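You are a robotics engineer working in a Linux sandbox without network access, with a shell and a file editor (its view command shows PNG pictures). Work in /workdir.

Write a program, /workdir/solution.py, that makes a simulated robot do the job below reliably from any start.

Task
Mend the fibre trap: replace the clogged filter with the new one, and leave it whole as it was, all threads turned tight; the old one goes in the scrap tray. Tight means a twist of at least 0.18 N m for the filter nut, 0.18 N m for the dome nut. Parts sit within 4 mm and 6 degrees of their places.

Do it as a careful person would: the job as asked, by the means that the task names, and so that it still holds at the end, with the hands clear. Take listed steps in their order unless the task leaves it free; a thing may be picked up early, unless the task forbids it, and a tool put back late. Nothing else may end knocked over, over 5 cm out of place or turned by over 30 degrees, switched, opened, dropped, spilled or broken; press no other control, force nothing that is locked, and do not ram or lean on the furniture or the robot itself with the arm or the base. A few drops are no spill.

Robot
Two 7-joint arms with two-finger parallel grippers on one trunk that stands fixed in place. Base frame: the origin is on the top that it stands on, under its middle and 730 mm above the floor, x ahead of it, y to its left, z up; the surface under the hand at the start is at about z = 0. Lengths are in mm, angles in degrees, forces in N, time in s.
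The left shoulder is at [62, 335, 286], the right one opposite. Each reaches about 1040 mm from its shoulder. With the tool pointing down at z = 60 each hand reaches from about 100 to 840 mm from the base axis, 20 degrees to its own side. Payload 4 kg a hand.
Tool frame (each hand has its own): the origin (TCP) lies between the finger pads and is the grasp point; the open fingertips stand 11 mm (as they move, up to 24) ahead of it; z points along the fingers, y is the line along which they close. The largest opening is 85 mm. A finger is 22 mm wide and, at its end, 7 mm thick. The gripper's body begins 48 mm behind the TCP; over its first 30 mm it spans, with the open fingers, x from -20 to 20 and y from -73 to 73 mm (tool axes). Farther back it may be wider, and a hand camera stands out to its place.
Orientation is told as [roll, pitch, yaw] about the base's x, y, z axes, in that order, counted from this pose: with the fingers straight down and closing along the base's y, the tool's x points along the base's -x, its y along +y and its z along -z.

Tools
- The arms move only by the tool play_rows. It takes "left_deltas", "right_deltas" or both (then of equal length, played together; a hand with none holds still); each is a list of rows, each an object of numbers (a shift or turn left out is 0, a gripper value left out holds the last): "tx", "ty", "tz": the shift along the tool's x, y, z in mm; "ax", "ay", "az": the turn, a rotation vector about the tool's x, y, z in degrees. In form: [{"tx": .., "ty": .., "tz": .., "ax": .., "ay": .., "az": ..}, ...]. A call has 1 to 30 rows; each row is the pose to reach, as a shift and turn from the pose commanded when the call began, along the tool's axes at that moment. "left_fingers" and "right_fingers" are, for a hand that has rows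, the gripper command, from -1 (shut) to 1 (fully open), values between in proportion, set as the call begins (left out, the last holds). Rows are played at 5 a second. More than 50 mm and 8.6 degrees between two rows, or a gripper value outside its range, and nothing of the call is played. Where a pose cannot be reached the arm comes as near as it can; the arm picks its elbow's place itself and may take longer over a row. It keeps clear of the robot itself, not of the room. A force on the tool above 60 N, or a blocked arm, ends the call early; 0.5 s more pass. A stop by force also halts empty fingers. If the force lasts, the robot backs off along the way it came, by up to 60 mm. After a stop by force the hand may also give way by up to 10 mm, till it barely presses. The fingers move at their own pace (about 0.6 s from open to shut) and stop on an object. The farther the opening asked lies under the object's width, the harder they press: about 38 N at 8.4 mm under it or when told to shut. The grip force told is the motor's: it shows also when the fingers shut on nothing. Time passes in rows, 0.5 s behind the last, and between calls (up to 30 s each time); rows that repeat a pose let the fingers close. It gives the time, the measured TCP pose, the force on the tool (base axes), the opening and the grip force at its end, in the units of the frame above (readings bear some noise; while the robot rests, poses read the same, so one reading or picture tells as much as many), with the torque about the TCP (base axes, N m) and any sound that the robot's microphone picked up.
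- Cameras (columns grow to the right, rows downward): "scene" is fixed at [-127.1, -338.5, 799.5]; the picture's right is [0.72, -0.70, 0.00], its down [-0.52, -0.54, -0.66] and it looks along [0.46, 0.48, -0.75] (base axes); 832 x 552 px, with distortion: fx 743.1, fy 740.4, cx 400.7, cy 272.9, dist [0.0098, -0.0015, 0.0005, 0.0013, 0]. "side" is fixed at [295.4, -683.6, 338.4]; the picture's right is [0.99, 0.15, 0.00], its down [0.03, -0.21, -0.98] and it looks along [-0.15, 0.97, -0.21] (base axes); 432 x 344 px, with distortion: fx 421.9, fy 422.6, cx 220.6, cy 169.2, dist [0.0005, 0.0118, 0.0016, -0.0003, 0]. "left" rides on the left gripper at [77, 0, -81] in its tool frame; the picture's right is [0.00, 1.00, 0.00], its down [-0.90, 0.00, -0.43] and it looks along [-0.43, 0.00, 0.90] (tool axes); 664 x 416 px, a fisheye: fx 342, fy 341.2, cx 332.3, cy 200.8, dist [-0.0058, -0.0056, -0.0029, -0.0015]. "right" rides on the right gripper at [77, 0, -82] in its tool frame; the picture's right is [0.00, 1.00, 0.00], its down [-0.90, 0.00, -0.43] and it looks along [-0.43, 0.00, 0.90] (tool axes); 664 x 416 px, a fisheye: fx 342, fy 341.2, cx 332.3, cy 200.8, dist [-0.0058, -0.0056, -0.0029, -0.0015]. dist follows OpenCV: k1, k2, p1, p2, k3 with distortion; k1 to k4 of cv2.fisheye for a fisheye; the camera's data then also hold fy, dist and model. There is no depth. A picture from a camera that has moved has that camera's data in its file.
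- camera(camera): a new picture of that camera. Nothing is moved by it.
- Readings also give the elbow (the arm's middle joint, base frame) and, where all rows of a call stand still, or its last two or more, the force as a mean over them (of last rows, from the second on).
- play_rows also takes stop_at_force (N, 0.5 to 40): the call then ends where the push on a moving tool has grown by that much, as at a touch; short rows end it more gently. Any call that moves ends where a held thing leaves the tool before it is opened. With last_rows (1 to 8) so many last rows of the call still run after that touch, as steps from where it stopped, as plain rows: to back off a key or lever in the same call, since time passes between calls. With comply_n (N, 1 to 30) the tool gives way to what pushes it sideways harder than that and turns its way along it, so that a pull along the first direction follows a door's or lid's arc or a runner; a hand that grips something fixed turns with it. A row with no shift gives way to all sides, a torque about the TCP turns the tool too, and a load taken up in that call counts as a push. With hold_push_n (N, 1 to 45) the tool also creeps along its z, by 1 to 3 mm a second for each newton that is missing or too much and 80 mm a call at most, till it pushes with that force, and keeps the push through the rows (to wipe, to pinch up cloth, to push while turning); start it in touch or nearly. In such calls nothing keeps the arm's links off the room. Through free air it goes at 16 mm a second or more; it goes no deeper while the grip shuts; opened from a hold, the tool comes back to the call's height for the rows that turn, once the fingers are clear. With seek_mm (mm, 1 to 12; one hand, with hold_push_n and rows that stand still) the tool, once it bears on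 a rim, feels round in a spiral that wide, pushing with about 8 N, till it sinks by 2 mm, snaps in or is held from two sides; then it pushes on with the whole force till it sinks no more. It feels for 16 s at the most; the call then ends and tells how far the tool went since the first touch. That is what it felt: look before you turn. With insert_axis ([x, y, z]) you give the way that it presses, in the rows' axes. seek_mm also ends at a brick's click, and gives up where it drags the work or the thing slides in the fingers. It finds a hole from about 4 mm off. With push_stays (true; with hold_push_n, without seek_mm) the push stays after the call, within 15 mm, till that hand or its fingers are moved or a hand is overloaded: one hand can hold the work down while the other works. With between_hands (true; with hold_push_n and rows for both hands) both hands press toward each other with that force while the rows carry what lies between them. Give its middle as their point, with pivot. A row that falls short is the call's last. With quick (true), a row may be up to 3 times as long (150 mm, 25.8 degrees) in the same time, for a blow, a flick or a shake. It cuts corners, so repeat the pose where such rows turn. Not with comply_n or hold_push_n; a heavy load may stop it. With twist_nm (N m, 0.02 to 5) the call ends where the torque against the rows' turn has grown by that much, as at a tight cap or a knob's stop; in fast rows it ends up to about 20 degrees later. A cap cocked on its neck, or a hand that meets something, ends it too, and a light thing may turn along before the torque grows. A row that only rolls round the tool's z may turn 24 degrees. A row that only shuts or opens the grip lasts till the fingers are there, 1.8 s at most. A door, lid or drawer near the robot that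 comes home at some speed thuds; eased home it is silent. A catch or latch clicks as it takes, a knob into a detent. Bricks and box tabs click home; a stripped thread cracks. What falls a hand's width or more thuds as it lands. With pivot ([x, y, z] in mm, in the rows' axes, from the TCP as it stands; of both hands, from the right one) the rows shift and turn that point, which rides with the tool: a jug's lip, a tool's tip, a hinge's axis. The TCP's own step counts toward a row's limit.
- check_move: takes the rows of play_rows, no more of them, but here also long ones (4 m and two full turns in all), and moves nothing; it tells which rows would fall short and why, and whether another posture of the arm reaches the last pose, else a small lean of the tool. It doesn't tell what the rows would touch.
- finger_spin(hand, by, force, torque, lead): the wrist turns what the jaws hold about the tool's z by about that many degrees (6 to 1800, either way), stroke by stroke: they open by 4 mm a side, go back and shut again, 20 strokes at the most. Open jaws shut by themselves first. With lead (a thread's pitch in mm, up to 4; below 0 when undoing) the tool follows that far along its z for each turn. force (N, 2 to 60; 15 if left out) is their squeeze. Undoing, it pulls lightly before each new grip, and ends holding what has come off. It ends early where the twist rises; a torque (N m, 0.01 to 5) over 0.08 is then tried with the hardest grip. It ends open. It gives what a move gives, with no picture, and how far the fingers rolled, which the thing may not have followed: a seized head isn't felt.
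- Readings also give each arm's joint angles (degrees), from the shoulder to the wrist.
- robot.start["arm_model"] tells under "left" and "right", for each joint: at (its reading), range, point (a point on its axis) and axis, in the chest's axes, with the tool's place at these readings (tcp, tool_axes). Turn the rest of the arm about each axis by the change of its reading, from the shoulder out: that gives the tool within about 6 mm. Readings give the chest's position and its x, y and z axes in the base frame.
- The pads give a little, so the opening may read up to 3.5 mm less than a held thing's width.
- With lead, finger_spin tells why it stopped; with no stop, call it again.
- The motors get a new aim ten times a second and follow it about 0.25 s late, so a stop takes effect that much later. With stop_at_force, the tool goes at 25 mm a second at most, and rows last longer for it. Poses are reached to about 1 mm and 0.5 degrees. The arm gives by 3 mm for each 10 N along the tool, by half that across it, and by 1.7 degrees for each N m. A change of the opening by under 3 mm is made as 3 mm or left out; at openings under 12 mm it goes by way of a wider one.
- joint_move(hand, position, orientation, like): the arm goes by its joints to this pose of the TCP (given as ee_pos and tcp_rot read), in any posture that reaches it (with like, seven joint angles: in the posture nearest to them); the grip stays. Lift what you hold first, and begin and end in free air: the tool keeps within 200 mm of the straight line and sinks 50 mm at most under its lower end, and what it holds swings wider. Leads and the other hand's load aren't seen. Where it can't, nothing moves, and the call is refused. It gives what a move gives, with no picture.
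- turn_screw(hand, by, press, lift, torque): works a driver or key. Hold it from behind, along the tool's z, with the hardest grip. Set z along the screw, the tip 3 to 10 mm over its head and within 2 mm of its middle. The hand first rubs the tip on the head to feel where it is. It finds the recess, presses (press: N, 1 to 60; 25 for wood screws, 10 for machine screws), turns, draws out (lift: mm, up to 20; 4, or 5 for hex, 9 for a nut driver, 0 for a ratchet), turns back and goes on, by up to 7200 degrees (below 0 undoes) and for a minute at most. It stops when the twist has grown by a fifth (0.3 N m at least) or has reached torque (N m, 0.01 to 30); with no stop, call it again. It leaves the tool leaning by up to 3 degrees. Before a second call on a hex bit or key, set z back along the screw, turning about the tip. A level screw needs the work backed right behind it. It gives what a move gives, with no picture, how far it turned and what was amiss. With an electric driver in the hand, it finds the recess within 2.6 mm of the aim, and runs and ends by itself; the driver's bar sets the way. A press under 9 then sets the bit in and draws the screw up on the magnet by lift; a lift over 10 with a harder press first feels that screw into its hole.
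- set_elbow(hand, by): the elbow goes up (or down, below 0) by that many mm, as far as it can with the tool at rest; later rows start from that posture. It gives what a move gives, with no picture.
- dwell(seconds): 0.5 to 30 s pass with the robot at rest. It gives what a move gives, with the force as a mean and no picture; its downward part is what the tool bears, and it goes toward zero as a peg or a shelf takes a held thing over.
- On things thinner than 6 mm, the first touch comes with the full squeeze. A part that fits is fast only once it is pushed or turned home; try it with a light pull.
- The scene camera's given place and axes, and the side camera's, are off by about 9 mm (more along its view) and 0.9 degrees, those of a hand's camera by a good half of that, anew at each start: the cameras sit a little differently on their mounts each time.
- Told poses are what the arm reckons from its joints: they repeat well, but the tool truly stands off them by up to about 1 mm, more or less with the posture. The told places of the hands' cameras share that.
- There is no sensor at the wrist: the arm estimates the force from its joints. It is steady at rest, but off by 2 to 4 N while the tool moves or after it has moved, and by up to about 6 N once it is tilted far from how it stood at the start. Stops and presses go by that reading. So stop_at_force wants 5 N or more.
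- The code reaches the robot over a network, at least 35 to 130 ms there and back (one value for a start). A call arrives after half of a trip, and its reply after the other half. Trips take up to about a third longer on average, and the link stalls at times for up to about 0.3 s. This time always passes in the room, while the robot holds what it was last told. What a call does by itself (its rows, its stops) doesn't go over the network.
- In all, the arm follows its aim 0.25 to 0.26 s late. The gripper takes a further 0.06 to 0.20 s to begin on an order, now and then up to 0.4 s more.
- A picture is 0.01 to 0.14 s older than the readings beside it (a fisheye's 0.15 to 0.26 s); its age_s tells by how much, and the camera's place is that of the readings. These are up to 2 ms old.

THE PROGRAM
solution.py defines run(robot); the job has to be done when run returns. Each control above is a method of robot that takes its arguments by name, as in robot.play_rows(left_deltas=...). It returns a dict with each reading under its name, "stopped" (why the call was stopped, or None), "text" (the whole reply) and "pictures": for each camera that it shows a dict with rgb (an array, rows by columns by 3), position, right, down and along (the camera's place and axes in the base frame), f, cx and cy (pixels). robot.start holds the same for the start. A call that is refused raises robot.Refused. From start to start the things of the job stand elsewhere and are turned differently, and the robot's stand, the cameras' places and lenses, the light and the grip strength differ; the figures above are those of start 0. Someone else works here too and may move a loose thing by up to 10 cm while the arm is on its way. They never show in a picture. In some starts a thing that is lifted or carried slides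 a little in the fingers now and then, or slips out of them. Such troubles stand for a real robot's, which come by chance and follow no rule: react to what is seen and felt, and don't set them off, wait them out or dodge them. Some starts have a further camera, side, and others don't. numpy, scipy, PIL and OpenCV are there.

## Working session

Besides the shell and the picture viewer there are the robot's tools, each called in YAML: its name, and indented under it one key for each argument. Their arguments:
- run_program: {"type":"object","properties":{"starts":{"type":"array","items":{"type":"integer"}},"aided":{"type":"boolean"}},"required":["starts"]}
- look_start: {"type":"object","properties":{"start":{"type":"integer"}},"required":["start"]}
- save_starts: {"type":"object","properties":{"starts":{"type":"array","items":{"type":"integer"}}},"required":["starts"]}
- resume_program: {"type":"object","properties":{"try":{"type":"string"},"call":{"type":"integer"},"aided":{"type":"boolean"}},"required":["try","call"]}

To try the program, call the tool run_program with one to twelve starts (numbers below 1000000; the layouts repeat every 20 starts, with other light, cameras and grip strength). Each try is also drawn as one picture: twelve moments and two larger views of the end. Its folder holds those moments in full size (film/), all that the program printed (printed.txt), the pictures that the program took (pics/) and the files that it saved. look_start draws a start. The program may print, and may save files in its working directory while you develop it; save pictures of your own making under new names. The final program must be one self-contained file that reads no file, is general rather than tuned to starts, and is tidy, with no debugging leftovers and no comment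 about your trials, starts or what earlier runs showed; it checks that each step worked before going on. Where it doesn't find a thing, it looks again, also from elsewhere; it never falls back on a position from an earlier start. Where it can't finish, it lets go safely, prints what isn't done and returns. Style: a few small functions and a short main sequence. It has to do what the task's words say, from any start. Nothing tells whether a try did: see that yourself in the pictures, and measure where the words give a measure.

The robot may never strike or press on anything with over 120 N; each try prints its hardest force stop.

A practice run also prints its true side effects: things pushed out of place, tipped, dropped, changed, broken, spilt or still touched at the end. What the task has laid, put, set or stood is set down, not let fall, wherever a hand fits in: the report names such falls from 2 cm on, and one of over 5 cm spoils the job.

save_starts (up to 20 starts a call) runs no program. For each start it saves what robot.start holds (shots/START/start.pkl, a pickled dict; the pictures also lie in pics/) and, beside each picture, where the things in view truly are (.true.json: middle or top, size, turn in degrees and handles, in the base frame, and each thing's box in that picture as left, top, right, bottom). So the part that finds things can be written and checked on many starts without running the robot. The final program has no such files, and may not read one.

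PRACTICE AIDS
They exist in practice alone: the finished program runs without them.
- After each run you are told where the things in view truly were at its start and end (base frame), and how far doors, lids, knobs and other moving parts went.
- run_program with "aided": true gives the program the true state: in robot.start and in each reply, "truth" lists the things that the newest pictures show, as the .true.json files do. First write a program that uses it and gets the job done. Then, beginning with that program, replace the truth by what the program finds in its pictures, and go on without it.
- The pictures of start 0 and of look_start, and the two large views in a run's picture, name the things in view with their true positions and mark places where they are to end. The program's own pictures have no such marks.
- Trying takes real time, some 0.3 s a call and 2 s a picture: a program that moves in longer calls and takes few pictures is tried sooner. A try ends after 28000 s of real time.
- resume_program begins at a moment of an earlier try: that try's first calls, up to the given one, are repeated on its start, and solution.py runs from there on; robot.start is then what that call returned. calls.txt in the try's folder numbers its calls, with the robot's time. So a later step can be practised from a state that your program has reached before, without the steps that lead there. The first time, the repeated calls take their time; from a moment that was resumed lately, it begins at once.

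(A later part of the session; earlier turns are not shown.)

```bash
cd /workdir; mkdir -p dev; cat > dev/summ.py <<'E'
import json,pickle,glob
for s in range(20):
    st=pickle.load(open(f'shots/{s}/start.pkl','rb'))
    th={}
    for f in glob.glob(f'shots/{s}/pics/*.true.json'):
        for t in json.load(open(f))['things']:
            if 'centre' in t: th[(t['name'],tuple(t['centre']))]=t
    print('==',s,list(st['pictures']),'L',st['left_ee_pos'],st['left_tcp_rot'],'R',st['right_ee_pos'],st['right_tcp_rot'],'chest',st['chest position'], 'scene', st['pictures']['scene']['position'])
    for k,t in sorted(th.items()):
        print('   ',t['name'],t['centre'],t['size'],t['yaw'],t['foot_top_z'])
E
python3 dev/summ.py
```

```text
== 0 ['scene', 'right', 'left', 'side'] L [326.1, 185.6, 371.9] [0.1, 0.1, 0.0] R [368.0, -77.6, 372.2] [0.0, 0.0, 0.0] chest [-0.1, -0.2, 285.7] scene [-127.1 -338.5  799.5]
    clamp bar [247.0, -327.0, 21.0] [170.0, 18.0, 5.0] 0.0 [18.0, 23.0]
    dome nut [237.0, -58.0, 63.0] [26.0, 26.0, 14.0] -90.0 [56.0, 70.0]
    dome nut [237.0, 118.0, 63.0] [26.0, 26.0, 14.0] -90.0 [56.0, 70.0]
    fibre trap leaflet [483.0, -1.0, 133.0] [420.0, 193.0, 265.0] -90.0 [0.0, 265.0]
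    filter lid [237.0, 30.0, 92.0] [58.0, 58.0, 13.0] -90.0 [85.0, 98.0]
    filter nut [237.0, 30.0, 105.0] [28.0, 28.0, 14.0] -90.0 [98.0, 112.0]
    foam sleeve [237.0, 30.0, 51.0] [57.0, 57.0, 69.0] -90.0 [16.0, 85.0]
    new filter [295.0, -162.0, 34.0] [44.0, 44.0, 68.0] 53.0 [0.0, 68.0]
    scrap tray [336.0, 334.0, 15.0] [130.0, 110.0, 30.0] -105.0 [0.0, 30.0]
    trap dome [237.0, 30.0, 106.0] [202.0, 112.0, 111.0] -90.0 [50.0, 161.0]
== 1 ['scene', 'right', 'left', 'side'] L [435.3, 147.8, 293.5] [0.0, 0.0, 0.1] R [456.5, -295.1, 344.9] [0.0, 0.0, 0.0] chest [-0.0, 0.1, 286.0] scene [-133.  -476.4  811.6]
    clamp bar [247.0, -425.0, 21.0] [170.0, 18.0, 5.0] 0.0 [18.0, 23.0]
    clamp bar [247.0, -377.0, 21.0] [170.0, 18.0, 5.0] 0.0 [18.0, 23.0]
    dome nut [237.0, -108.0, 63.0] [26.0, 26.0, 14.0] -90.0 [56.0, 70.0]
    dome nut [237.0, 68.0, 63.0] [26.0, 26.0, 14.0] -90.0 [56.0, 70.0]
    fibre trap leaflet [484.0, -125.0, 133.0] [420.0, 193.0, 265.0] -96.0 [0.0, 265.0]
    filter lid [237.0, -20.0, 92.0] [58.0, 58.0, 13.0] -90.0 [85.0, 98.0]
    filter nut [237.0, -20.0, 105.0] [28.0, 28.0, 14.0] -90.0 [98.0, 112.0]
    foam sleeve [237.0, -20.0, 51.0] [57.0, 57.0, 69.0] -90.0 [16.0, 85.0]
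    heating strip [247.0, -470.0, 19.0] [224.0, 12.0, 2.0] 0.0 [18.0, 20.0]
    insulating bar [247.0, -512.0, 25.0] [190.0, 14.0, 14.0] 0.0 [18.0, 32.0]
    new filter [223.0, -208.0, 34.0] [44.0, 44.0, 68.0] -86.0 [0.0, 68.0]
    scrap tray [364.0, 250.0, 15.0] [130.0, 110.0, 30.0] -75.0 [0.0, 30.0]
    strip holder [247.0, -443.0, 9.0] [176.0, 170.0, 18.0] -90.0 [0.0, 18.0]
    trap dome [237.0, -20.0, 106.0] [202.0, 112.0, 111.0] -90.0 [50.0, 161.0]
== 2 ['scene', 'right', 'left', 'side'] L [414.7, 197.9, 367.2] [-0.1, 0.1, 0.1] R [438.7, -137.9, 342.8] [0.0, 0.0, 0.1] chest [-0.0, 0.1, 285.8] scene [-107.7 -428.6  801.5]
    clamp bar [247.0, -375.0, 21.0] [170.0, 18.0, 5.0] 0.0 [18.0, 23.0]
    clamp bar [247.0, -327.0, 21.0] [170.0, 18.0, 5.0] 0.0 [18.0, 23.0]
    dome nut [237.0, -58.0, 63.0] [26.0, 26.0, 14.0] -90.0 [56.0, 70.0]
    dome nut [237.0, 118.0, 63.0] [26.0, 26.0, 14.0] -90.0 [56.0, 70.0]
    fibre trap leaflet [528.0, 110.0, 133.0] [420.0, 193.0, 265.0] -90.0 [0.0, 265.0]
    filter lid [237.0, 30.0, 92.0] [58.0, 58.0, 13.0] -90.0 [85.0, 98.0]
    filter nut [237.0, 30.0, 105.0] [28.0, 28.0, 14.0] -90.0 [98.0, 112.0]
    foam sleeve [237.0, 30.0, 51.0] [57.0, 57.0, 69.0] -90.0 [16.0, 85.0]
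    new filter [111.0, -106.0, 34.0] [44.0, 44.0, 68.0] -25.0 [0.0, 68.0]
    scrap tray [240.0, 245.0, 15.0] [130.0, 110.0, 30.0] -125.0 [0.0, 30.0]
    trap dome [237.0, 30.0, 106.0] [202.0, 112.0, 111.0] -90.0 [50.0, 161.0]
== 3 ['scene', 'right', 'left', 'side'] L [537.0, 78.8, 332.7] [0.0, 0.0, 0.1] R [478.2, -409.0, 361.6] [0.0, -0.1, 0.0] chest [-0.0, 0.2, 285.8] scene [ 296.3 -848.8  652. ]
    clamp bar [297.0, -475.0, 21.0] [170.0, 18.0, 5.0] 0.0 [18.0, 23.0]
    clamp bar [297.0, -427.0, 21.0] [170.0, 18.0, 5.0] 0.0 [18.0, 23.0]
    dome nut [287.0, -158.0, 63.0] [26.0, 26.0, 14.0] -90.0 [56.0, 70.0]
    dome nut [287.0, 18.0, 63.0] [26.0, 26.0, 14.0] -90.0 [56.0, 70.0]
    fibre trap leaflet [489.0, -67.0, 133.0] [420.0, 193.0, 265.0] -97.0 [0.0, 265.0]
    filter lid [287.0, -70.0, 92.0] [58.0, 58.0, 13.0] -90.0 [85.0, 98.0]
    filter nut [287.0, -70.0, 105.0] [28.0, 28.0, 14.0] -90.0 [98.0, 112.0]
    foam sleeve [287.0, -70.0, 51.0] [57.0, 57.0, 69.0] -90.0 [16.0, 85.0]
    heating strip [297.0, -520.0, 19.0] [224.0, 12.0, 2.0] 0.0 [18.0, 20.0]
    insulating bar [297.0, -562.0, 25.0] [190.0, 14.0, 14.0] 0.0 [18.0, 32.0]
    new filter [129.0, -193.0, 34.0] [44.0, 44.0, 68.0] -176.0 [0.0, 68.0]
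    scrap tray [274.0, 129.0, 15.0] [130.0, 110.0, 30.0] -102.0 [0.0, 30.0]
    strip holder [297.0, -493.0, 9.0] [176.0, 170.0, 18.0] -90.0 [0.0, 18.0]
    trap dome [287.0, -70.0, 106.0] [202.0, 112.0, 111.0] -90.0 [50.0, 161.0]
== 4 ['scene', 'right', 'left', 'side'] L [365.3, 90.9, 395.2] [-0.1, -0.1, 0.0] R [416.4, -195.3, 365.8] [0.1, -0.1, 0.0] chest [-0.1, 0.1, 285.7] scene [-302.8 -467.9  712.5]
    clamp bar [247.0, -425.0, 21.0] [170.0, 18.0, 5.0] 0.0 [18.0, 23.0]
    clamp bar [247.0, -377.0, 21.0] [170.0, 18.0, 5.0] 0.0 [18.0, 23.0]
    dome nut [237.0, -108.0, 63.0] [26.0, 26.0, 14.0] -90.0 [56.0, 70.0]
    dome nut [237.0, 68.0, 63.0] [26.0, 26.0, 14.0] -90.0 [56.0, 70.0]
    fibre trap leaflet [481.0, -76.0, 133.0] [420.0, 193.0, 265.0] -98.0 [0.0, 265.0]
    filter lid [237.0, -20.0, 92.0] [58.0, 58.0, 13.0] -90.0 [85.0, 98.0]
    filter nut [237.0, -20.0, 105.0] [28.0, 28.0, 14.0] -90.0 [98.0, 112.0]
    foam sleeve [237.0, -20.0, 51.0] [57.0, 57.0, 69.0] -90.0 [16.0, 85.0]
    new filter [97.0, -179.0, 34.0] [44.0, 44.0, 68.0] -102.0 [0.0, 68.0]
    scrap tray [265.0, 233.0, 15.0] [130.0, 110.0, 30.0] -92.0 [0.0, 30.0]
    trap dome [237.0, -20.0, 106.0] [202.0, 112.0, 111.0] -90.0 [50.0, 161.0]
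== 5 ['scene', 'right', 'left', 'side'] L [406.9, 214.6, 396.7] [0.0, -0.1, 0.1] R [453.1, -77.7, 357.6] [0.0, 0.0, 0.0] chest [-0.0, 0.0, 285.8] scene [-133.2 -303.   809.6]
    dome nut [237.0, -58.0, 63.0] [26.0, 26.0, 14.0] -90.0 [56.0, 70.0]
    dome nut [237.0, 118.0, 63.0] [26.0, 26.0, 14.0] -90.0 [56.0, 70.0]
    fibre trap leaflet [479.0, 2.0, 133.0] [420.0, 193.0, 265.0] -88.0 [0.0, 265.0]
    filter lid [237.0, 30.0, 92.0] [58.0, 58.0, 13.0] -90.0 [85.0, 98.0]
    filter nut [237.0, 30.0, 105.0] [28.0, 28.0, 14.0] -90.0 [98.0, 112.0]
    foam sleeve [237.0, 30.0, 51.0] [57.0, 57.0, 69.0] -90.0 [16.0, 85.0]
    new filter [198.0, -135.0, 34.0] [44.0, 44.0, 68.0] -175.0 [0.0, 68.0]
    scrap tray [343.0, 339.0, 15.0] [130.0, 110.0, 30.0] -86.0 [0.0, 30.0]
    trap dome [237.0, 30.0, 106.0] [202.0, 112.0, 111.0] -90.0 [50.0, 161.0]
== 6 ['scene', 'right', 'left', 'side'] L [365.8, 85.4, 382.3] [0.0, 0.1, 0.0] R [320.8, -196.5, 398.2] [-0.1, 0.0, 0.0] chest [-0.1, -0.2, 285.7] scene [-387.8 -646.2 1082.9]
    clamp bar [247.0, -427.0, 21.0] [170.0, 18.0, 5.0] 0.0 [18.0, 23.0]
    dome nut [237.0, -158.0, 63.0] [26.0, 26.0, 14.0] -90.0 [56.0, 70.0]
    dome nut [237.0, 18.0, 63.0] [26.0, 26.0, 14.0] -90.0 [56.0, 70.0]
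    fibre trap leaflet [510.0, -72.0, 133.0] [420.0, 193.0, 265.0] -89.0 [0.0, 265.0]
    filter lid [237.0, -70.0, 92.0] [58.0, 58.0, 13.0] -90.0 [85.0, 98.0]
    filter nut [237.0, -70.0, 105.0] [28.0, 28.0, 14.0] -90.0 [98.0, 112.0]
    foam sleeve [237.0, -70.0, 51.0] [57.0, 57.0, 69.0] -90.0 [16.0, 85.0]
    new filter [62.0, -156.0, 34.0] [44.0, 44.0, 68.0] -102.0 [0.0, 68.0]
    scrap tray [322.0, 246.0, 15.0] [130.0, 110.0, 30.0] -67.0 [0.0, 30.0]
    trap dome [237.0, -70.0, 106.0] [202.0, 112.0, 111.0] -90.0 [50.0, 161.0]
== 7 ['scene', 'right', 'left', 'side'] L [441.3, 129.1, 339.9] [0.0, -0.1, 0.1] R [450.1, -305.0, 311.7] [0.0, 0.0, 0.0] chest [0.0, -0.2, 285.8] scene [ -98.6 -398.7  882.8]
    clamp bar [247.0, -425.0, 21.0] [170.0, 18.0, 5.0] 0.0 [18.0, 23.0]
    clamp bar [247.0, -377.0, 21.0] [170.0, 18.0, 5.0] 0.0 [18.0, 23.0]
    dome nut [237.0, -108.0, 63.0] [26.0, 26.0, 14.0] -90.0 [56.0, 70.0]
    dome nut [237.0, 68.0, 63.0] [26.0, 26.0, 14.0] -90.0 [56.0, 70.0]
    fibre trap leaflet [494.0, -84.0, 133.0] [420.0, 193.0, 265.0] -99.0 [0.0, 265.0]
    filter lid [237.0, -20.0, 92.0] [58.0, 58.0, 13.0] -90.0 [85.0, 98.0]
    filter nut [237.0, -20.0, 105.0] [28.0, 28.0, 14.0] -90.0 [98.0, 112.0]
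    foam sleeve [237.0, -20.0, 51.0] [57.0, 57.0, 69.0] -90.0 [16.0, 85.0]
    heating strip [247.0, -470.0, 19.0] [224.0, 12.0, 2.0] 0.0 [18.0, 20.0]
    insulating bar [247.0, -512.0, 25.0] [190.0, 14.0, 14.0] 0.0 [18.0, 32.0]
    new filter [223.0, -278.0, 34.0] [44.0, 44.0, 68.0] -16.0 [0.0, 68.0]
    scrap tray [374.0, 275.0, 15.0] [130.0, 110.0, 30.0] -125.0 [0.0, 30.0]
    strip holder [247.0, -443.0, 9.0] [176.0, 170.0, 18.0] -90.0 [0.0, 18.0]
    trap dome [237.0, -20.0, 106.0] [202.0, 112.0, 111.0] -90.0 [50.0, 161.0]
== 8 ['scene', 'right', 'left', 'side'] L [366.4, 82.6, 345.9] [-0.1, 0.1, 0.1] R [305.6, -219.7, 400.0] [0.1, 0.0, 0.0] chest [-0.1, -0.1, 285.9] scene [ 407.8 -951.5  908.3]
    clamp bar [297.0, -427.0, 21.0] [170.0, 18.0, 5.0] 0.0 [18.0, 23.0]
    dome nut [287.0, -158.0, 63.0] [26.0, 26.0, 14.0] -90.0 [56.0, 70.0]
    dome nut [287.0, 18.0, 63.0] [26.0, 26.0, 14.0] -90.0 [56.0, 70.0]
    fibre trap leaflet [551.0, -107.0, 133.0] [420.0, 193.0, 265.0] -92.0 [0.0, 265.0]
    filter lid [287.0, -70.0, 92.0] [58.0, 58.0, 13.0] -90.0 [85.0, 98.0]
    filter nut [287.0, -70.0, 105.0] [28.0, 28.0, 14.0] -90.0 [98.0, 112.0]
    foam sleeve [287.0, -70.0, 51.0] [57.0, 57.0, 69.0] -90.0 [16.0, 85.0]
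    new filter [74.0, -227.0, 34.0] [44.0, 44.0, 68.0] -127.0 [0.0, 68.0]
    scrap tray [296.0, 233.0, 15.0] [130.0, 110.0, 30.0] -86.0 [0.0, 30.0]
    trap dome [287.0, -70.0, 106.0] [202.0, 112.0, 111.0] -90.0 [50.0, 161.0]
== 9 ['scene', 'right', 'left', 'side'] L [415.9, 195.9, 324.5] [0.1, 0.0, 0.0] R [357.8, -116.1, 394.7] [0.0, 0.0, 0.0] chest [0.0, 0.2, 286.0] scene [-232.1  408.8  786.5]
    clamp bar [247.0, -327.0, 21.0] [170.0, 18.0, 5.0] 0.0 [18.0, 23.0]
    dome nut [237.0, -58.0, 63.0] [26.0, 26.0, 14.0] -90.0 [56.0, 70.0]
    dome nut [237.0, 118.0, 63.0] [26.0, 26.0, 14.0] -90.0 [56.0, 70.0]
    fibre trap leaflet [477.0, 70.0, 133.0] [420.0, 193.0, 265.0] -78.0 [0.0, 265.0]
    filter lid [237.0, 30.0, 92.0] [58.0, 58.0, 13.0] -90.0 [85.0, 98.0]
    filter nut [237.0, 30.0, 105.0] [28.0, 28.0, 14.0] -90.0 [98.0, 112.0]
    foam sleeve [237.0, 30.0, 51.0] [57.0, 57.0, 69.0] -90.0 [16.0, 85.0]
    new filter [164.0, -124.0, 34.0] [44.0, 44.0, 68.0] -65.0 [0.0, 68.0]
    scrap tray [184.0, 235.0, 15.0] [130.0, 110.0, 30.0] -91.0 [0.0, 30.0]
    trap dome [237.0, 30.0, 106.0] [202.0, 112.0, 111.0] -90.0 [50.0, 161.0]
== 10 ['scene', 'right', 'left', 'side'] L [368.6, 74.4, 399.2] [0.0, 0.0, 0.0] R [338.1, -311.4, 389.0] [0.0, 0.0, 0.1] chest [0.2, 0.1, 285.7] scene [-134.  -447.9  783. ]
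    clamp bar [247.0, -475.0, 21.0] [170.0, 18.0, 5.0] 0.0 [18.0, 23.0]
    clamp bar [247.0, -427.0, 21.0] [170.0, 18.0, 5.0] 0.0 [18.0, 23.0]
    dome nut [237.0, -158.0, 63.0] [26.0, 26.0, 14.0] -90.0 [56.0, 70.0]
    dome nut [237.0, 18.0, 63.0] [26.0, 26.0, 14.0] -90.0 [56.0, 70.0]
    fibre trap leaflet [456.0, -146.0, 133.0] [420.0, 193.0, 265.0] -99.0 [0.0, 265.0]
    filter lid [237.0, -70.0, 92.0] [58.0, 58.0, 13.0] -90.0 [85.0, 98.0]
    filter nut [237.0, -70.0, 105.0] [28.0, 28.0, 14.0] -90.0 [98.0, 112.0]
    foam sleeve [237.0, -70.0, 51.0] [57.0, 57.0, 69.0] -90.0 [16.0, 85.0]
    heating strip [247.0, -520.0, 19.0] [224.0, 12.0, 2.0] 0.0 [18.0, 20.0]
    new filter [260.0, -243.0, 34.0] [44.0, 44.0, 68.0] 106.0 [0.0, 68.0]
    scrap tray [412.0, 206.0, 15.0] [130.0, 110.0, 30.0] -117.0 [0.0, 30.0]
    strip holder [247.0, -493.0, 9.0] [176.0, 170.0, 18.0] -90.0 [0.0, 18.0]
    trap dome [237.0, -70.0, 106.0] [202.0, 112.0, 111.0] -90.0 [50.0, 161.0]
== 11 ['scene', 'right', 'left', 'side'] L [484.8, 246.0, 316.4] [0.0, 0.0, 0.1] R [423.5, -179.1, 294.4] [-0.1, -0.1, 0.0] chest [-0.1, -0.1, 285.9] scene [ 130.1 -675.4  472.2]
    clamp bar [347.0, -375.0, 21.0] [170.0, 18.0, 5.0] 0.0 [18.0, 23.0]
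    clamp bar [347.0, -327.0, 21.0] [170.0, 18.0, 5.0] 0.0 [18.0, 23.0]
    dome nut [337.0, -58.0, 63.0] [26.0, 26.0, 14.0] -90.0 [56.0, 70.0]
    dome nut [337.0, 118.0, 63.0] [26.0, 26.0, 14.0] -90.0 [56.0, 70.0]
    fibre trap leaflet [576.0, -12.0, 133.0] [420.0, 193.0, 265.0] -91.0 [0.0, 265.0]
    filter lid [337.0, 30.0, 92.0] [58.0, 58.0, 13.0] -90.0 [85.0, 98.0]
    filter nut [337.0, 30.0, 105.0] [28.0, 28.0, 14.0] -90.0 [98.0, 112.0]
    foam sleeve [337.0, 30.0, 51.0] [57.0, 57.0, 69.0] -90.0 [16.0, 85.0]
    heating strip [347.0, -420.0, 19.0] [224.0, 12.0, 2.0] 0.0 [18.0, 20.0]
    insulating bar [347.0, -462.0, 25.0] [190.0, 14.0, 14.0] 0.0 [18.0, 32.0]
    new filter [354.0, -201.0, 34.0] [44.0, 44.0, 68.0] -41.0 [0.0, 68.0]
    scrap tray [374.0, 255.0, 15.0] [130.0, 110.0, 30.0] 92.0 [0.0, 30.0]
    strip holder [347.0, -393.0, 9.0] [176.0, 170.0, 18.0] -90.0 [0.0, 18.0]
    trap dome [337.0, 30.0, 106.0] [202.0, 112.0, 111.0] -90.0 [50.0, 161.0]
== 12 ['scene', 'right', 'left', 'side'] L [423.0, 180.6, 308.8] [-0.2, 0.0, 0.0] R [411.5, -205.4, 363.8] [0.0, -0.1, -0.1] chest [0.1, 0.2, 286.1] scene [-213.7  363.   774.2]
    clamp bar [297.0, -425.0, 21.0] [170.0, 18.0, 5.0] 0.0 [18.0, 23.0]
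    clamp bar [297.0, -377.0, 21.0] [170.0, 18.0, 5.0] 0.0 [18.0, 23.0]
    dome nut [287.0, -108.0, 63.0] [26.0, 26.0, 14.0] -90.0 [56.0, 70.0]
    dome nut [287.0, 68.0, 63.0] [26.0, 26.0, 14.0] -90.0 [56.0, 70.0]
    fibre trap leaflet [506.0, 74.0, 133.0] [420.0, 193.0, 265.0] -77.0 [0.0, 265.0]
    filter lid [287.0, -20.0, 92.0] [58.0, 58.0, 13.0] -90.0 [85.0, 98.0]
    filter nut [287.0, -20.0, 105.0] [28.0, 28.0, 14.0] -90.0 [98.0, 112.0]
    foam sleeve [287.0, -20.0, 51.0] [57.0, 57.0, 69.0] -90.0 [16.0, 85.0]
    heating strip [297.0, -470.0, 19.0] [224.0, 12.0, 2.0] 0.0 [18.0, 20.0]
    new filter [414.0, -201.0, 34.0] [44.0, 44.0, 68.0] 3.0 [0.0, 68.0]
    scrap tray [221.0, 202.0, 15.0] [130.0, 110.0, 30.0] -29.0 [0.0, 30.0]
    strip holder [297.0, -443.0, 9.0] [176.0, 170.0, 18.0] -90.0 [0.0, 18.0]
    trap dome [287.0, -20.0, 106.0] [202.0, 112.0, 111.0] -90.0 [50.0, 161.0]
== 13 ['scene', 'right', 'left', 'side'] L [479.9, 403.5, 325.6] [0.0, 0.0, 0.1] R [375.6, -21.0, 373.7] [0.0, 0.0, 0.1] chest [0.0, 0.0, 285.7] scene [-232.7 -580.3 1171.9]
    dome nut [237.0, -58.0, 63.0] [26.0, 26.0, 14.0] -90.0 [56.0, 70.0]
    dome nut [237.0, 118.0, 63.0] [26.0, 26.0, 14.0] -90.0 [56.0, 70.0]
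    fibre trap leaflet [490.0, -46.0, 133.0] [420.0, 193.0, 265.0] -81.0 [0.0, 265.0]
    filter lid [237.0, 30.0, 92.0] [58.0, 58.0, 13.0] -90.0 [85.0, 98.0]
    filter nut [237.0, 30.0, 105.0] [28.0, 28.0, 14.0] -90.0 [98.0, 112.0]
    foam sleeve [237.0, 30.0, 51.0] [57.0, 57.0, 69.0] -90.0 [16.0, 85.0]
    new filter [92.0, 63.0, 34.0] [44.0, 44.0, 68.0] 32.0 [0.0, 68.0]
    scrap tray [251.0, 265.0, 15.0] [130.0, 110.0, 30.0] 50.0 [0.0, 30.0]
    trap dome [237.0, 30.0, 106.0] [202.0, 112.0, 111.0] -90.0 [50.0, 161.0]
== 14 ['scene', 'right', 'left', 'side'] L [415.3, 196.9, 310.2] [0.0, 0.0, 0.0] R [347.5, -144.6, 390.9] [0.0, 0.0, 0.0] chest [-0.1, -0.0, 285.8] scene [-299.5 -436.3  707.7]
    clamp bar [247.0, -375.0, 21.0] [170.0, 18.0, 5.0] 0.0 [18.0, 23.0]
    clamp bar [247.0, -327.0, 21.0] [170.0, 18.0, 5.0] 0.0 [18.0, 23.0]
    dome nut [237.0, -58.0, 63.0] [26.0, 26.0, 14.0] -90.0 [56.0, 70.0]
    dome nut [237.0, 118.0, 63.0] [26.0, 26.0, 14.0] -90.0 [56.0, 70.0]
    fibre trap leaflet [493.0, -34.0, 133.0] [420.0, 193.0, 265.0] -91.0 [0.0, 265.0]
    filter lid [237.0, 30.0, 92.0] [58.0, 58.0, 13.0] -90.0 [85.0, 98.0]
    filter nut [237.0, 30.0, 105.0] [28.0, 28.0, 14.0] -90.0 [98.0, 112.0]
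    foam sleeve [237.0, 30.0, 51.0] [57.0, 57.0, 69.0] -90.0 [16.0, 85.0]
    new filter [161.0, -261.0, 34.0] [44.0, 44.0, 68.0] -92.0 [0.0, 68.0]
    scrap tray [325.0, 294.0, 15.0] [130.0, 110.0, 30.0] -69.0 [0.0, 30.0]
    trap dome [237.0, 30.0, 106.0] [202.0, 112.0, 111.0] -90.0 [50.0, 161.0]
== 15 ['scene', 'right', 'left', 'side'] L [474.9, 264.3, 339.1] [0.0, 0.0, 0.1] R [432.2, -156.9, 360.1] [0.1, -0.1, 0.1] chest [-0.2, -0.1, 285.8] scene [-169.9 -439.5  742.3]
    clamp bar [247.0, -375.0, 21.0] [170.0, 18.0, 5.0] 0.0 [18.0, 23.0]
    clamp bar [247.0, -327.0, 21.0] [170.0, 18.0, 5.0] 0.0 [18.0, 23.0]
    dome nut [237.0, -58.0, 63.0] [26.0, 26.0, 14.0] -90.0 [56.0, 70.0]
    dome nut [237.0, 118.0, 63.0] [26.0, 26.0, 14.0] -90.0 [56.0, 70.0]
    fibre trap leaflet [503.0, 76.0, 133.0] [420.0, 193.0, 265.0] -91.0 [0.0, 265.0]
    filter lid [237.0, 30.0, 92.0] [58.0, 58.0, 13.0] -90.0 [85.0, 98.0]
    filter nut [237.0, 30.0, 105.0] [28.0, 28.0, 14.0] -90.0 [98.0, 112.0]
    foam sleeve [237.0, 30.0, 51.0] [57.0, 57.0, 69.0] -90.0 [16.0, 85.0]
    new filter [186.0, -209.0, 34.0] [44.0, 44.0, 68.0] -8.0 [0.0, 68.0]
    scrap tray [295.0, 316.0, 15.0] [130.0, 110.0, 30.0] -117.0 [0.0, 30.0]
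    trap dome [237.0, 30.0, 106.0] [202.0, 112.0, 111.0] -90.0 [50.0, 161.0]
== 16 ['scene', 'right', 'left', 'side'] L [424.7, 176.6, 307.7] [0.0, -0.1, 0.0] R [472.4, -269.0, 334.9] [0.0, -0.1, 0.0] chest [0.1, -0.0, 285.9] scene [ -31.2 -375.8  839.5]
    clamp bar [347.0, -425.0, 21.0] [170.0, 18.0, 5.0] 0.0 [18.0, 23.0]
    clamp bar [347.0, -377.0, 21.0] [170.0, 18.0, 5.0] 0.0 [18.0, 23.0]
    dome nut [337.0, -108.0, 63.0] [26.0, 26.0, 14.0] -90.0 [56.0, 70.0]
    dome nut [337.0, 68.0, 63.0] [26.0, 26.0, 14.0] -90.0 [56.0, 70.0]
    fibre trap leaflet [610.0, -53.0, 133.0] [420.0, 193.0, 265.0] -92.0 [0.0, 265.0]
    filter lid [337.0, -20.0, 92.0] [58.0, 58.0, 13.0] -90.0 [85.0, 98.0]
    filter nut [337.0, -20.0, 105.0] [28.0, 28.0, 14.0] -90.0 [98.0, 112.0]
    foam sleeve [337.0, -20.0, 51.0] [57.0, 57.0, 69.0] -90.0 [16.0, 85.0]
    heating strip [347.0, -470.0, 19.0] [224.0, 12.0, 2.0] 0.0 [18.0, 20.0]
    insulating bar [347.0, -512.0, 25.0] [190.0, 14.0, 14.0] 0.0 [18.0, 32.0]
    new filter [360.0, -219.0, 34.0] [44.0, 44.0, 68.0] -46.0 [0.0, 68.0]
    scrap tray [313.0, 293.0, 15.0] [130.0, 110.0, 30.0] -118.0 [0.0, 30.0]
    strip holder [347.0, -443.0, 9.0] [176.0, 170.0, 18.0] -90.0 [0.0, 18.0]
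    trap dome [337.0, -20.0, 106.0] [202.0, 112.0, 111.0] -90.0 [50.0, 161.0]
== 17 ['scene', 'right', 'left', 'side'] L [394.5, 236.6, 306.1] [0.1, 0.0, 0.0] R [447.9, -104.1, 298.7] [0.0, 0.0, 0.0] chest [0.0, 0.2, 285.6] scene [-129.1 -447.2  826.1]
    clamp bar [297.0, -375.0, 21.0] [170.0, 18.0, 5.0] 0.0 [18.0, 23.0]
    clamp bar [297.0, -327.0, 21.0] [170.0, 18.0, 5.0] 0.0 [18.0, 23.0]
    dome nut [287.0, -58.0, 63.0] [26.0, 26.0, 14.0] -90.0 [56.0, 70.0]
    dome nut [287.0, 118.0, 63.0] [26.0, 26.0, 14.0] -90.0 [56.0, 70.0]
    fibre trap leaflet [568.0, -54.0, 133.0] [420.0, 193.0, 265.0] -87.0 [0.0, 265.0]
    filter lid [287.0, 30.0, 92.0] [58.0, 58.0, 13.0] -90.0 [85.0, 98.0]
    filter nut [287.0, 30.0, 105.0] [28.0, 28.0, 14.0] -90.0 [98.0, 112.0]
    foam sleeve [287.0, 30.0, 51.0] [57.0, 57.0, 69.0] -90.0 [16.0, 85.0]
    heating strip [297.0, -420.0, 19.0] [224.0, 12.0, 2.0] 0.0 [18.0, 20.0]
    new filter [158.0, -144.0, 34.0] [44.0, 44.0, 68.0] -40.0 [0.0, 68.0]
    scrap tray [291.0, 297.0, 15.0] [130.0, 110.0, 30.0] -90.0 [0.0, 30.0]
    strip holder [297.0, -393.0, 9.0] [176.0, 170.0, 18.0] -90.0 [0.0, 18.0]
    trap dome [287.0, 30.0, 106.0] [202.0, 112.0, 111.0] -90.0 [50.0, 161.0]
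== 18 ['scene', 'right', 'left', 'side'] L [419.3, 188.6, 333.1] [0.0, 0.0, 0.1] R [415.3, -197.5, 358.7] [0.1, 0.0, 0.0] chest [-0.1, -0.1, 285.7] scene [-165.3 -368.1  763.3]
    clamp bar [297.0, -375.0, 21.0] [170.0, 18.0, 5.0] 0.0 [18.0, 23.0]
    clamp bar [297.0, -327.0, 21.0] [170.0, 18.0, 5.0] 0.0 [18.0, 23.0]
    dome nut [287.0, -58.0, 63.0] [26.0, 26.0, 14.0] -90.0 [56.0, 70.0]
    dome nut [287.0, 118.0, 63.0] [26.0, 26.0, 14.0] -90.0 [56.0, 70.0]
    fibre trap leaflet [552.0, 35.0, 133.0] [420.0, 193.0, 265.0] -90.0 [0.0, 265.0]
    filter lid [287.0, 30.0, 92.0] [58.0, 58.0, 13.0] -90.0 [85.0, 98.0]
    filter nut [287.0, 30.0, 105.0] [28.0, 28.0, 14.0] -90.0 [98.0, 112.0]
    foam sleeve [287.0, 30.0, 51.0] [57.0, 57.0, 69.0] -90.0 [16.0, 85.0]
    heating strip [297.0, -420.0, 19.0] [224.0, 12.0, 2.0] 0.0 [18.0, 20.0]
    insulating bar [297.0, -462.0, 25.0] [190.0, 14.0, 14.0] 0.0 [18.0, 32.0]
    new filter [225.0, -219.0, 34.0] [44.0, 44.0, 68.0] 78.0 [0.0, 68.0]
    scrap tray [245.0, 242.0, 15.0] [130.0, 110.0, 30.0] -54.0 [0.0, 30.0]
    strip holder [297.0, -393.0, 9.0] [176.0, 170.0, 18.0] -90.0 [0.0, 18.0]
    trap dome [287.0, 30.0, 106.0] [202.0, 112.0, 111.0] -90.0 [50.0, 161.0]
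== 19 ['scene', 'right', 'left', 'side'] L [470.0, 272.4, 357.6] [-0.1, 0.1, 0.0] R [364.1, -95.1, 365.9] [0.0, 0.1, -0.1] chest [-0.1, -0.0, 285.8] scene [ -57.  -287.4  740.2]
    clamp bar [347.0, -325.0, 21.0] [170.0, 18.0, 5.0] 0.0 [18.0, 23.0]
    clamp bar [347.0, -277.0, 21.0] [170.0, 18.0, 5.0] 0.0 [18.0, 23.0]
    dome nut [337.0, -8.0, 63.0] [26.0, 26.0, 14.0] -90.0 [56.0, 70.0]
    dome nut [337.0, 168.0, 63.0] [26.0, 26.0, 14.0] -90.0 [56.0, 70.0]
    fibre trap leaflet [557.0, 23.0, 133.0] [420.0, 193.0, 265.0] -98.0 [0.0, 265.0]
    filter lid [337.0, 80.0, 92.0] [58.0, 58.0, 13.0] -90.0 [85.0, 98.0]
    filter nut [337.0, 80.0, 105.0] [28.0, 28.0, 14.0] -90.0 [98.0, 112.0]
    foam sleeve [337.0, 80.0, 51.0] [57.0, 57.0, 69.0] -90.0 [16.0, 85.0]
    heating strip [347.0, -370.0, 19.0] [224.0, 12.0, 2.0] 0.0 [18.0, 20.0]
    new filter [376.0, -86.0, 34.0] [44.0, 44.0, 68.0] -176.0 [0.0, 68.0]
    scrap tray [485.0, 361.0, 15.0] [130.0, 110.0, 30.0] -101.0 [0.0, 30.0]
    strip holder [347.0, -343.0, 9.0] [176.0, 170.0, 18.0] -90.0 [0.0, 18.0]
    trap dome [337.0, 80.0, 106.0] [202.0, 112.0, 111.0] -90.0 [50.0, 161.0]
```

```bash
cd /workdir; python3 -c "
from PIL import Image
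for k in range(0,20,6):
    ims=[Image.open(f'shots/{s}/pics/000_scene.png') for s in range(k,min(k+6,20))]
    W,H=832,552
    o=Image.new('RGB',(W*2,H*3))
    for i,im in enumerate(ims): o.paste(im,((i%2)*W,(i//2)*H)); print(im.size)
    o.save(f'dev/scenes{k}.png')
"
```

```text
(832, 552)
(832, 552)
(832, 552)
(832, 552)
(832, 552)
(832, 552)
(832, 552)
(832, 552)
(832, 552)
(832, 552)
(832, 552)
(832, 552)
(832, 552)
(832, 552)
(832, 552)
(832, 552)
(832, 552)
(832, 552)
(832, 552)
(832, 552)
```

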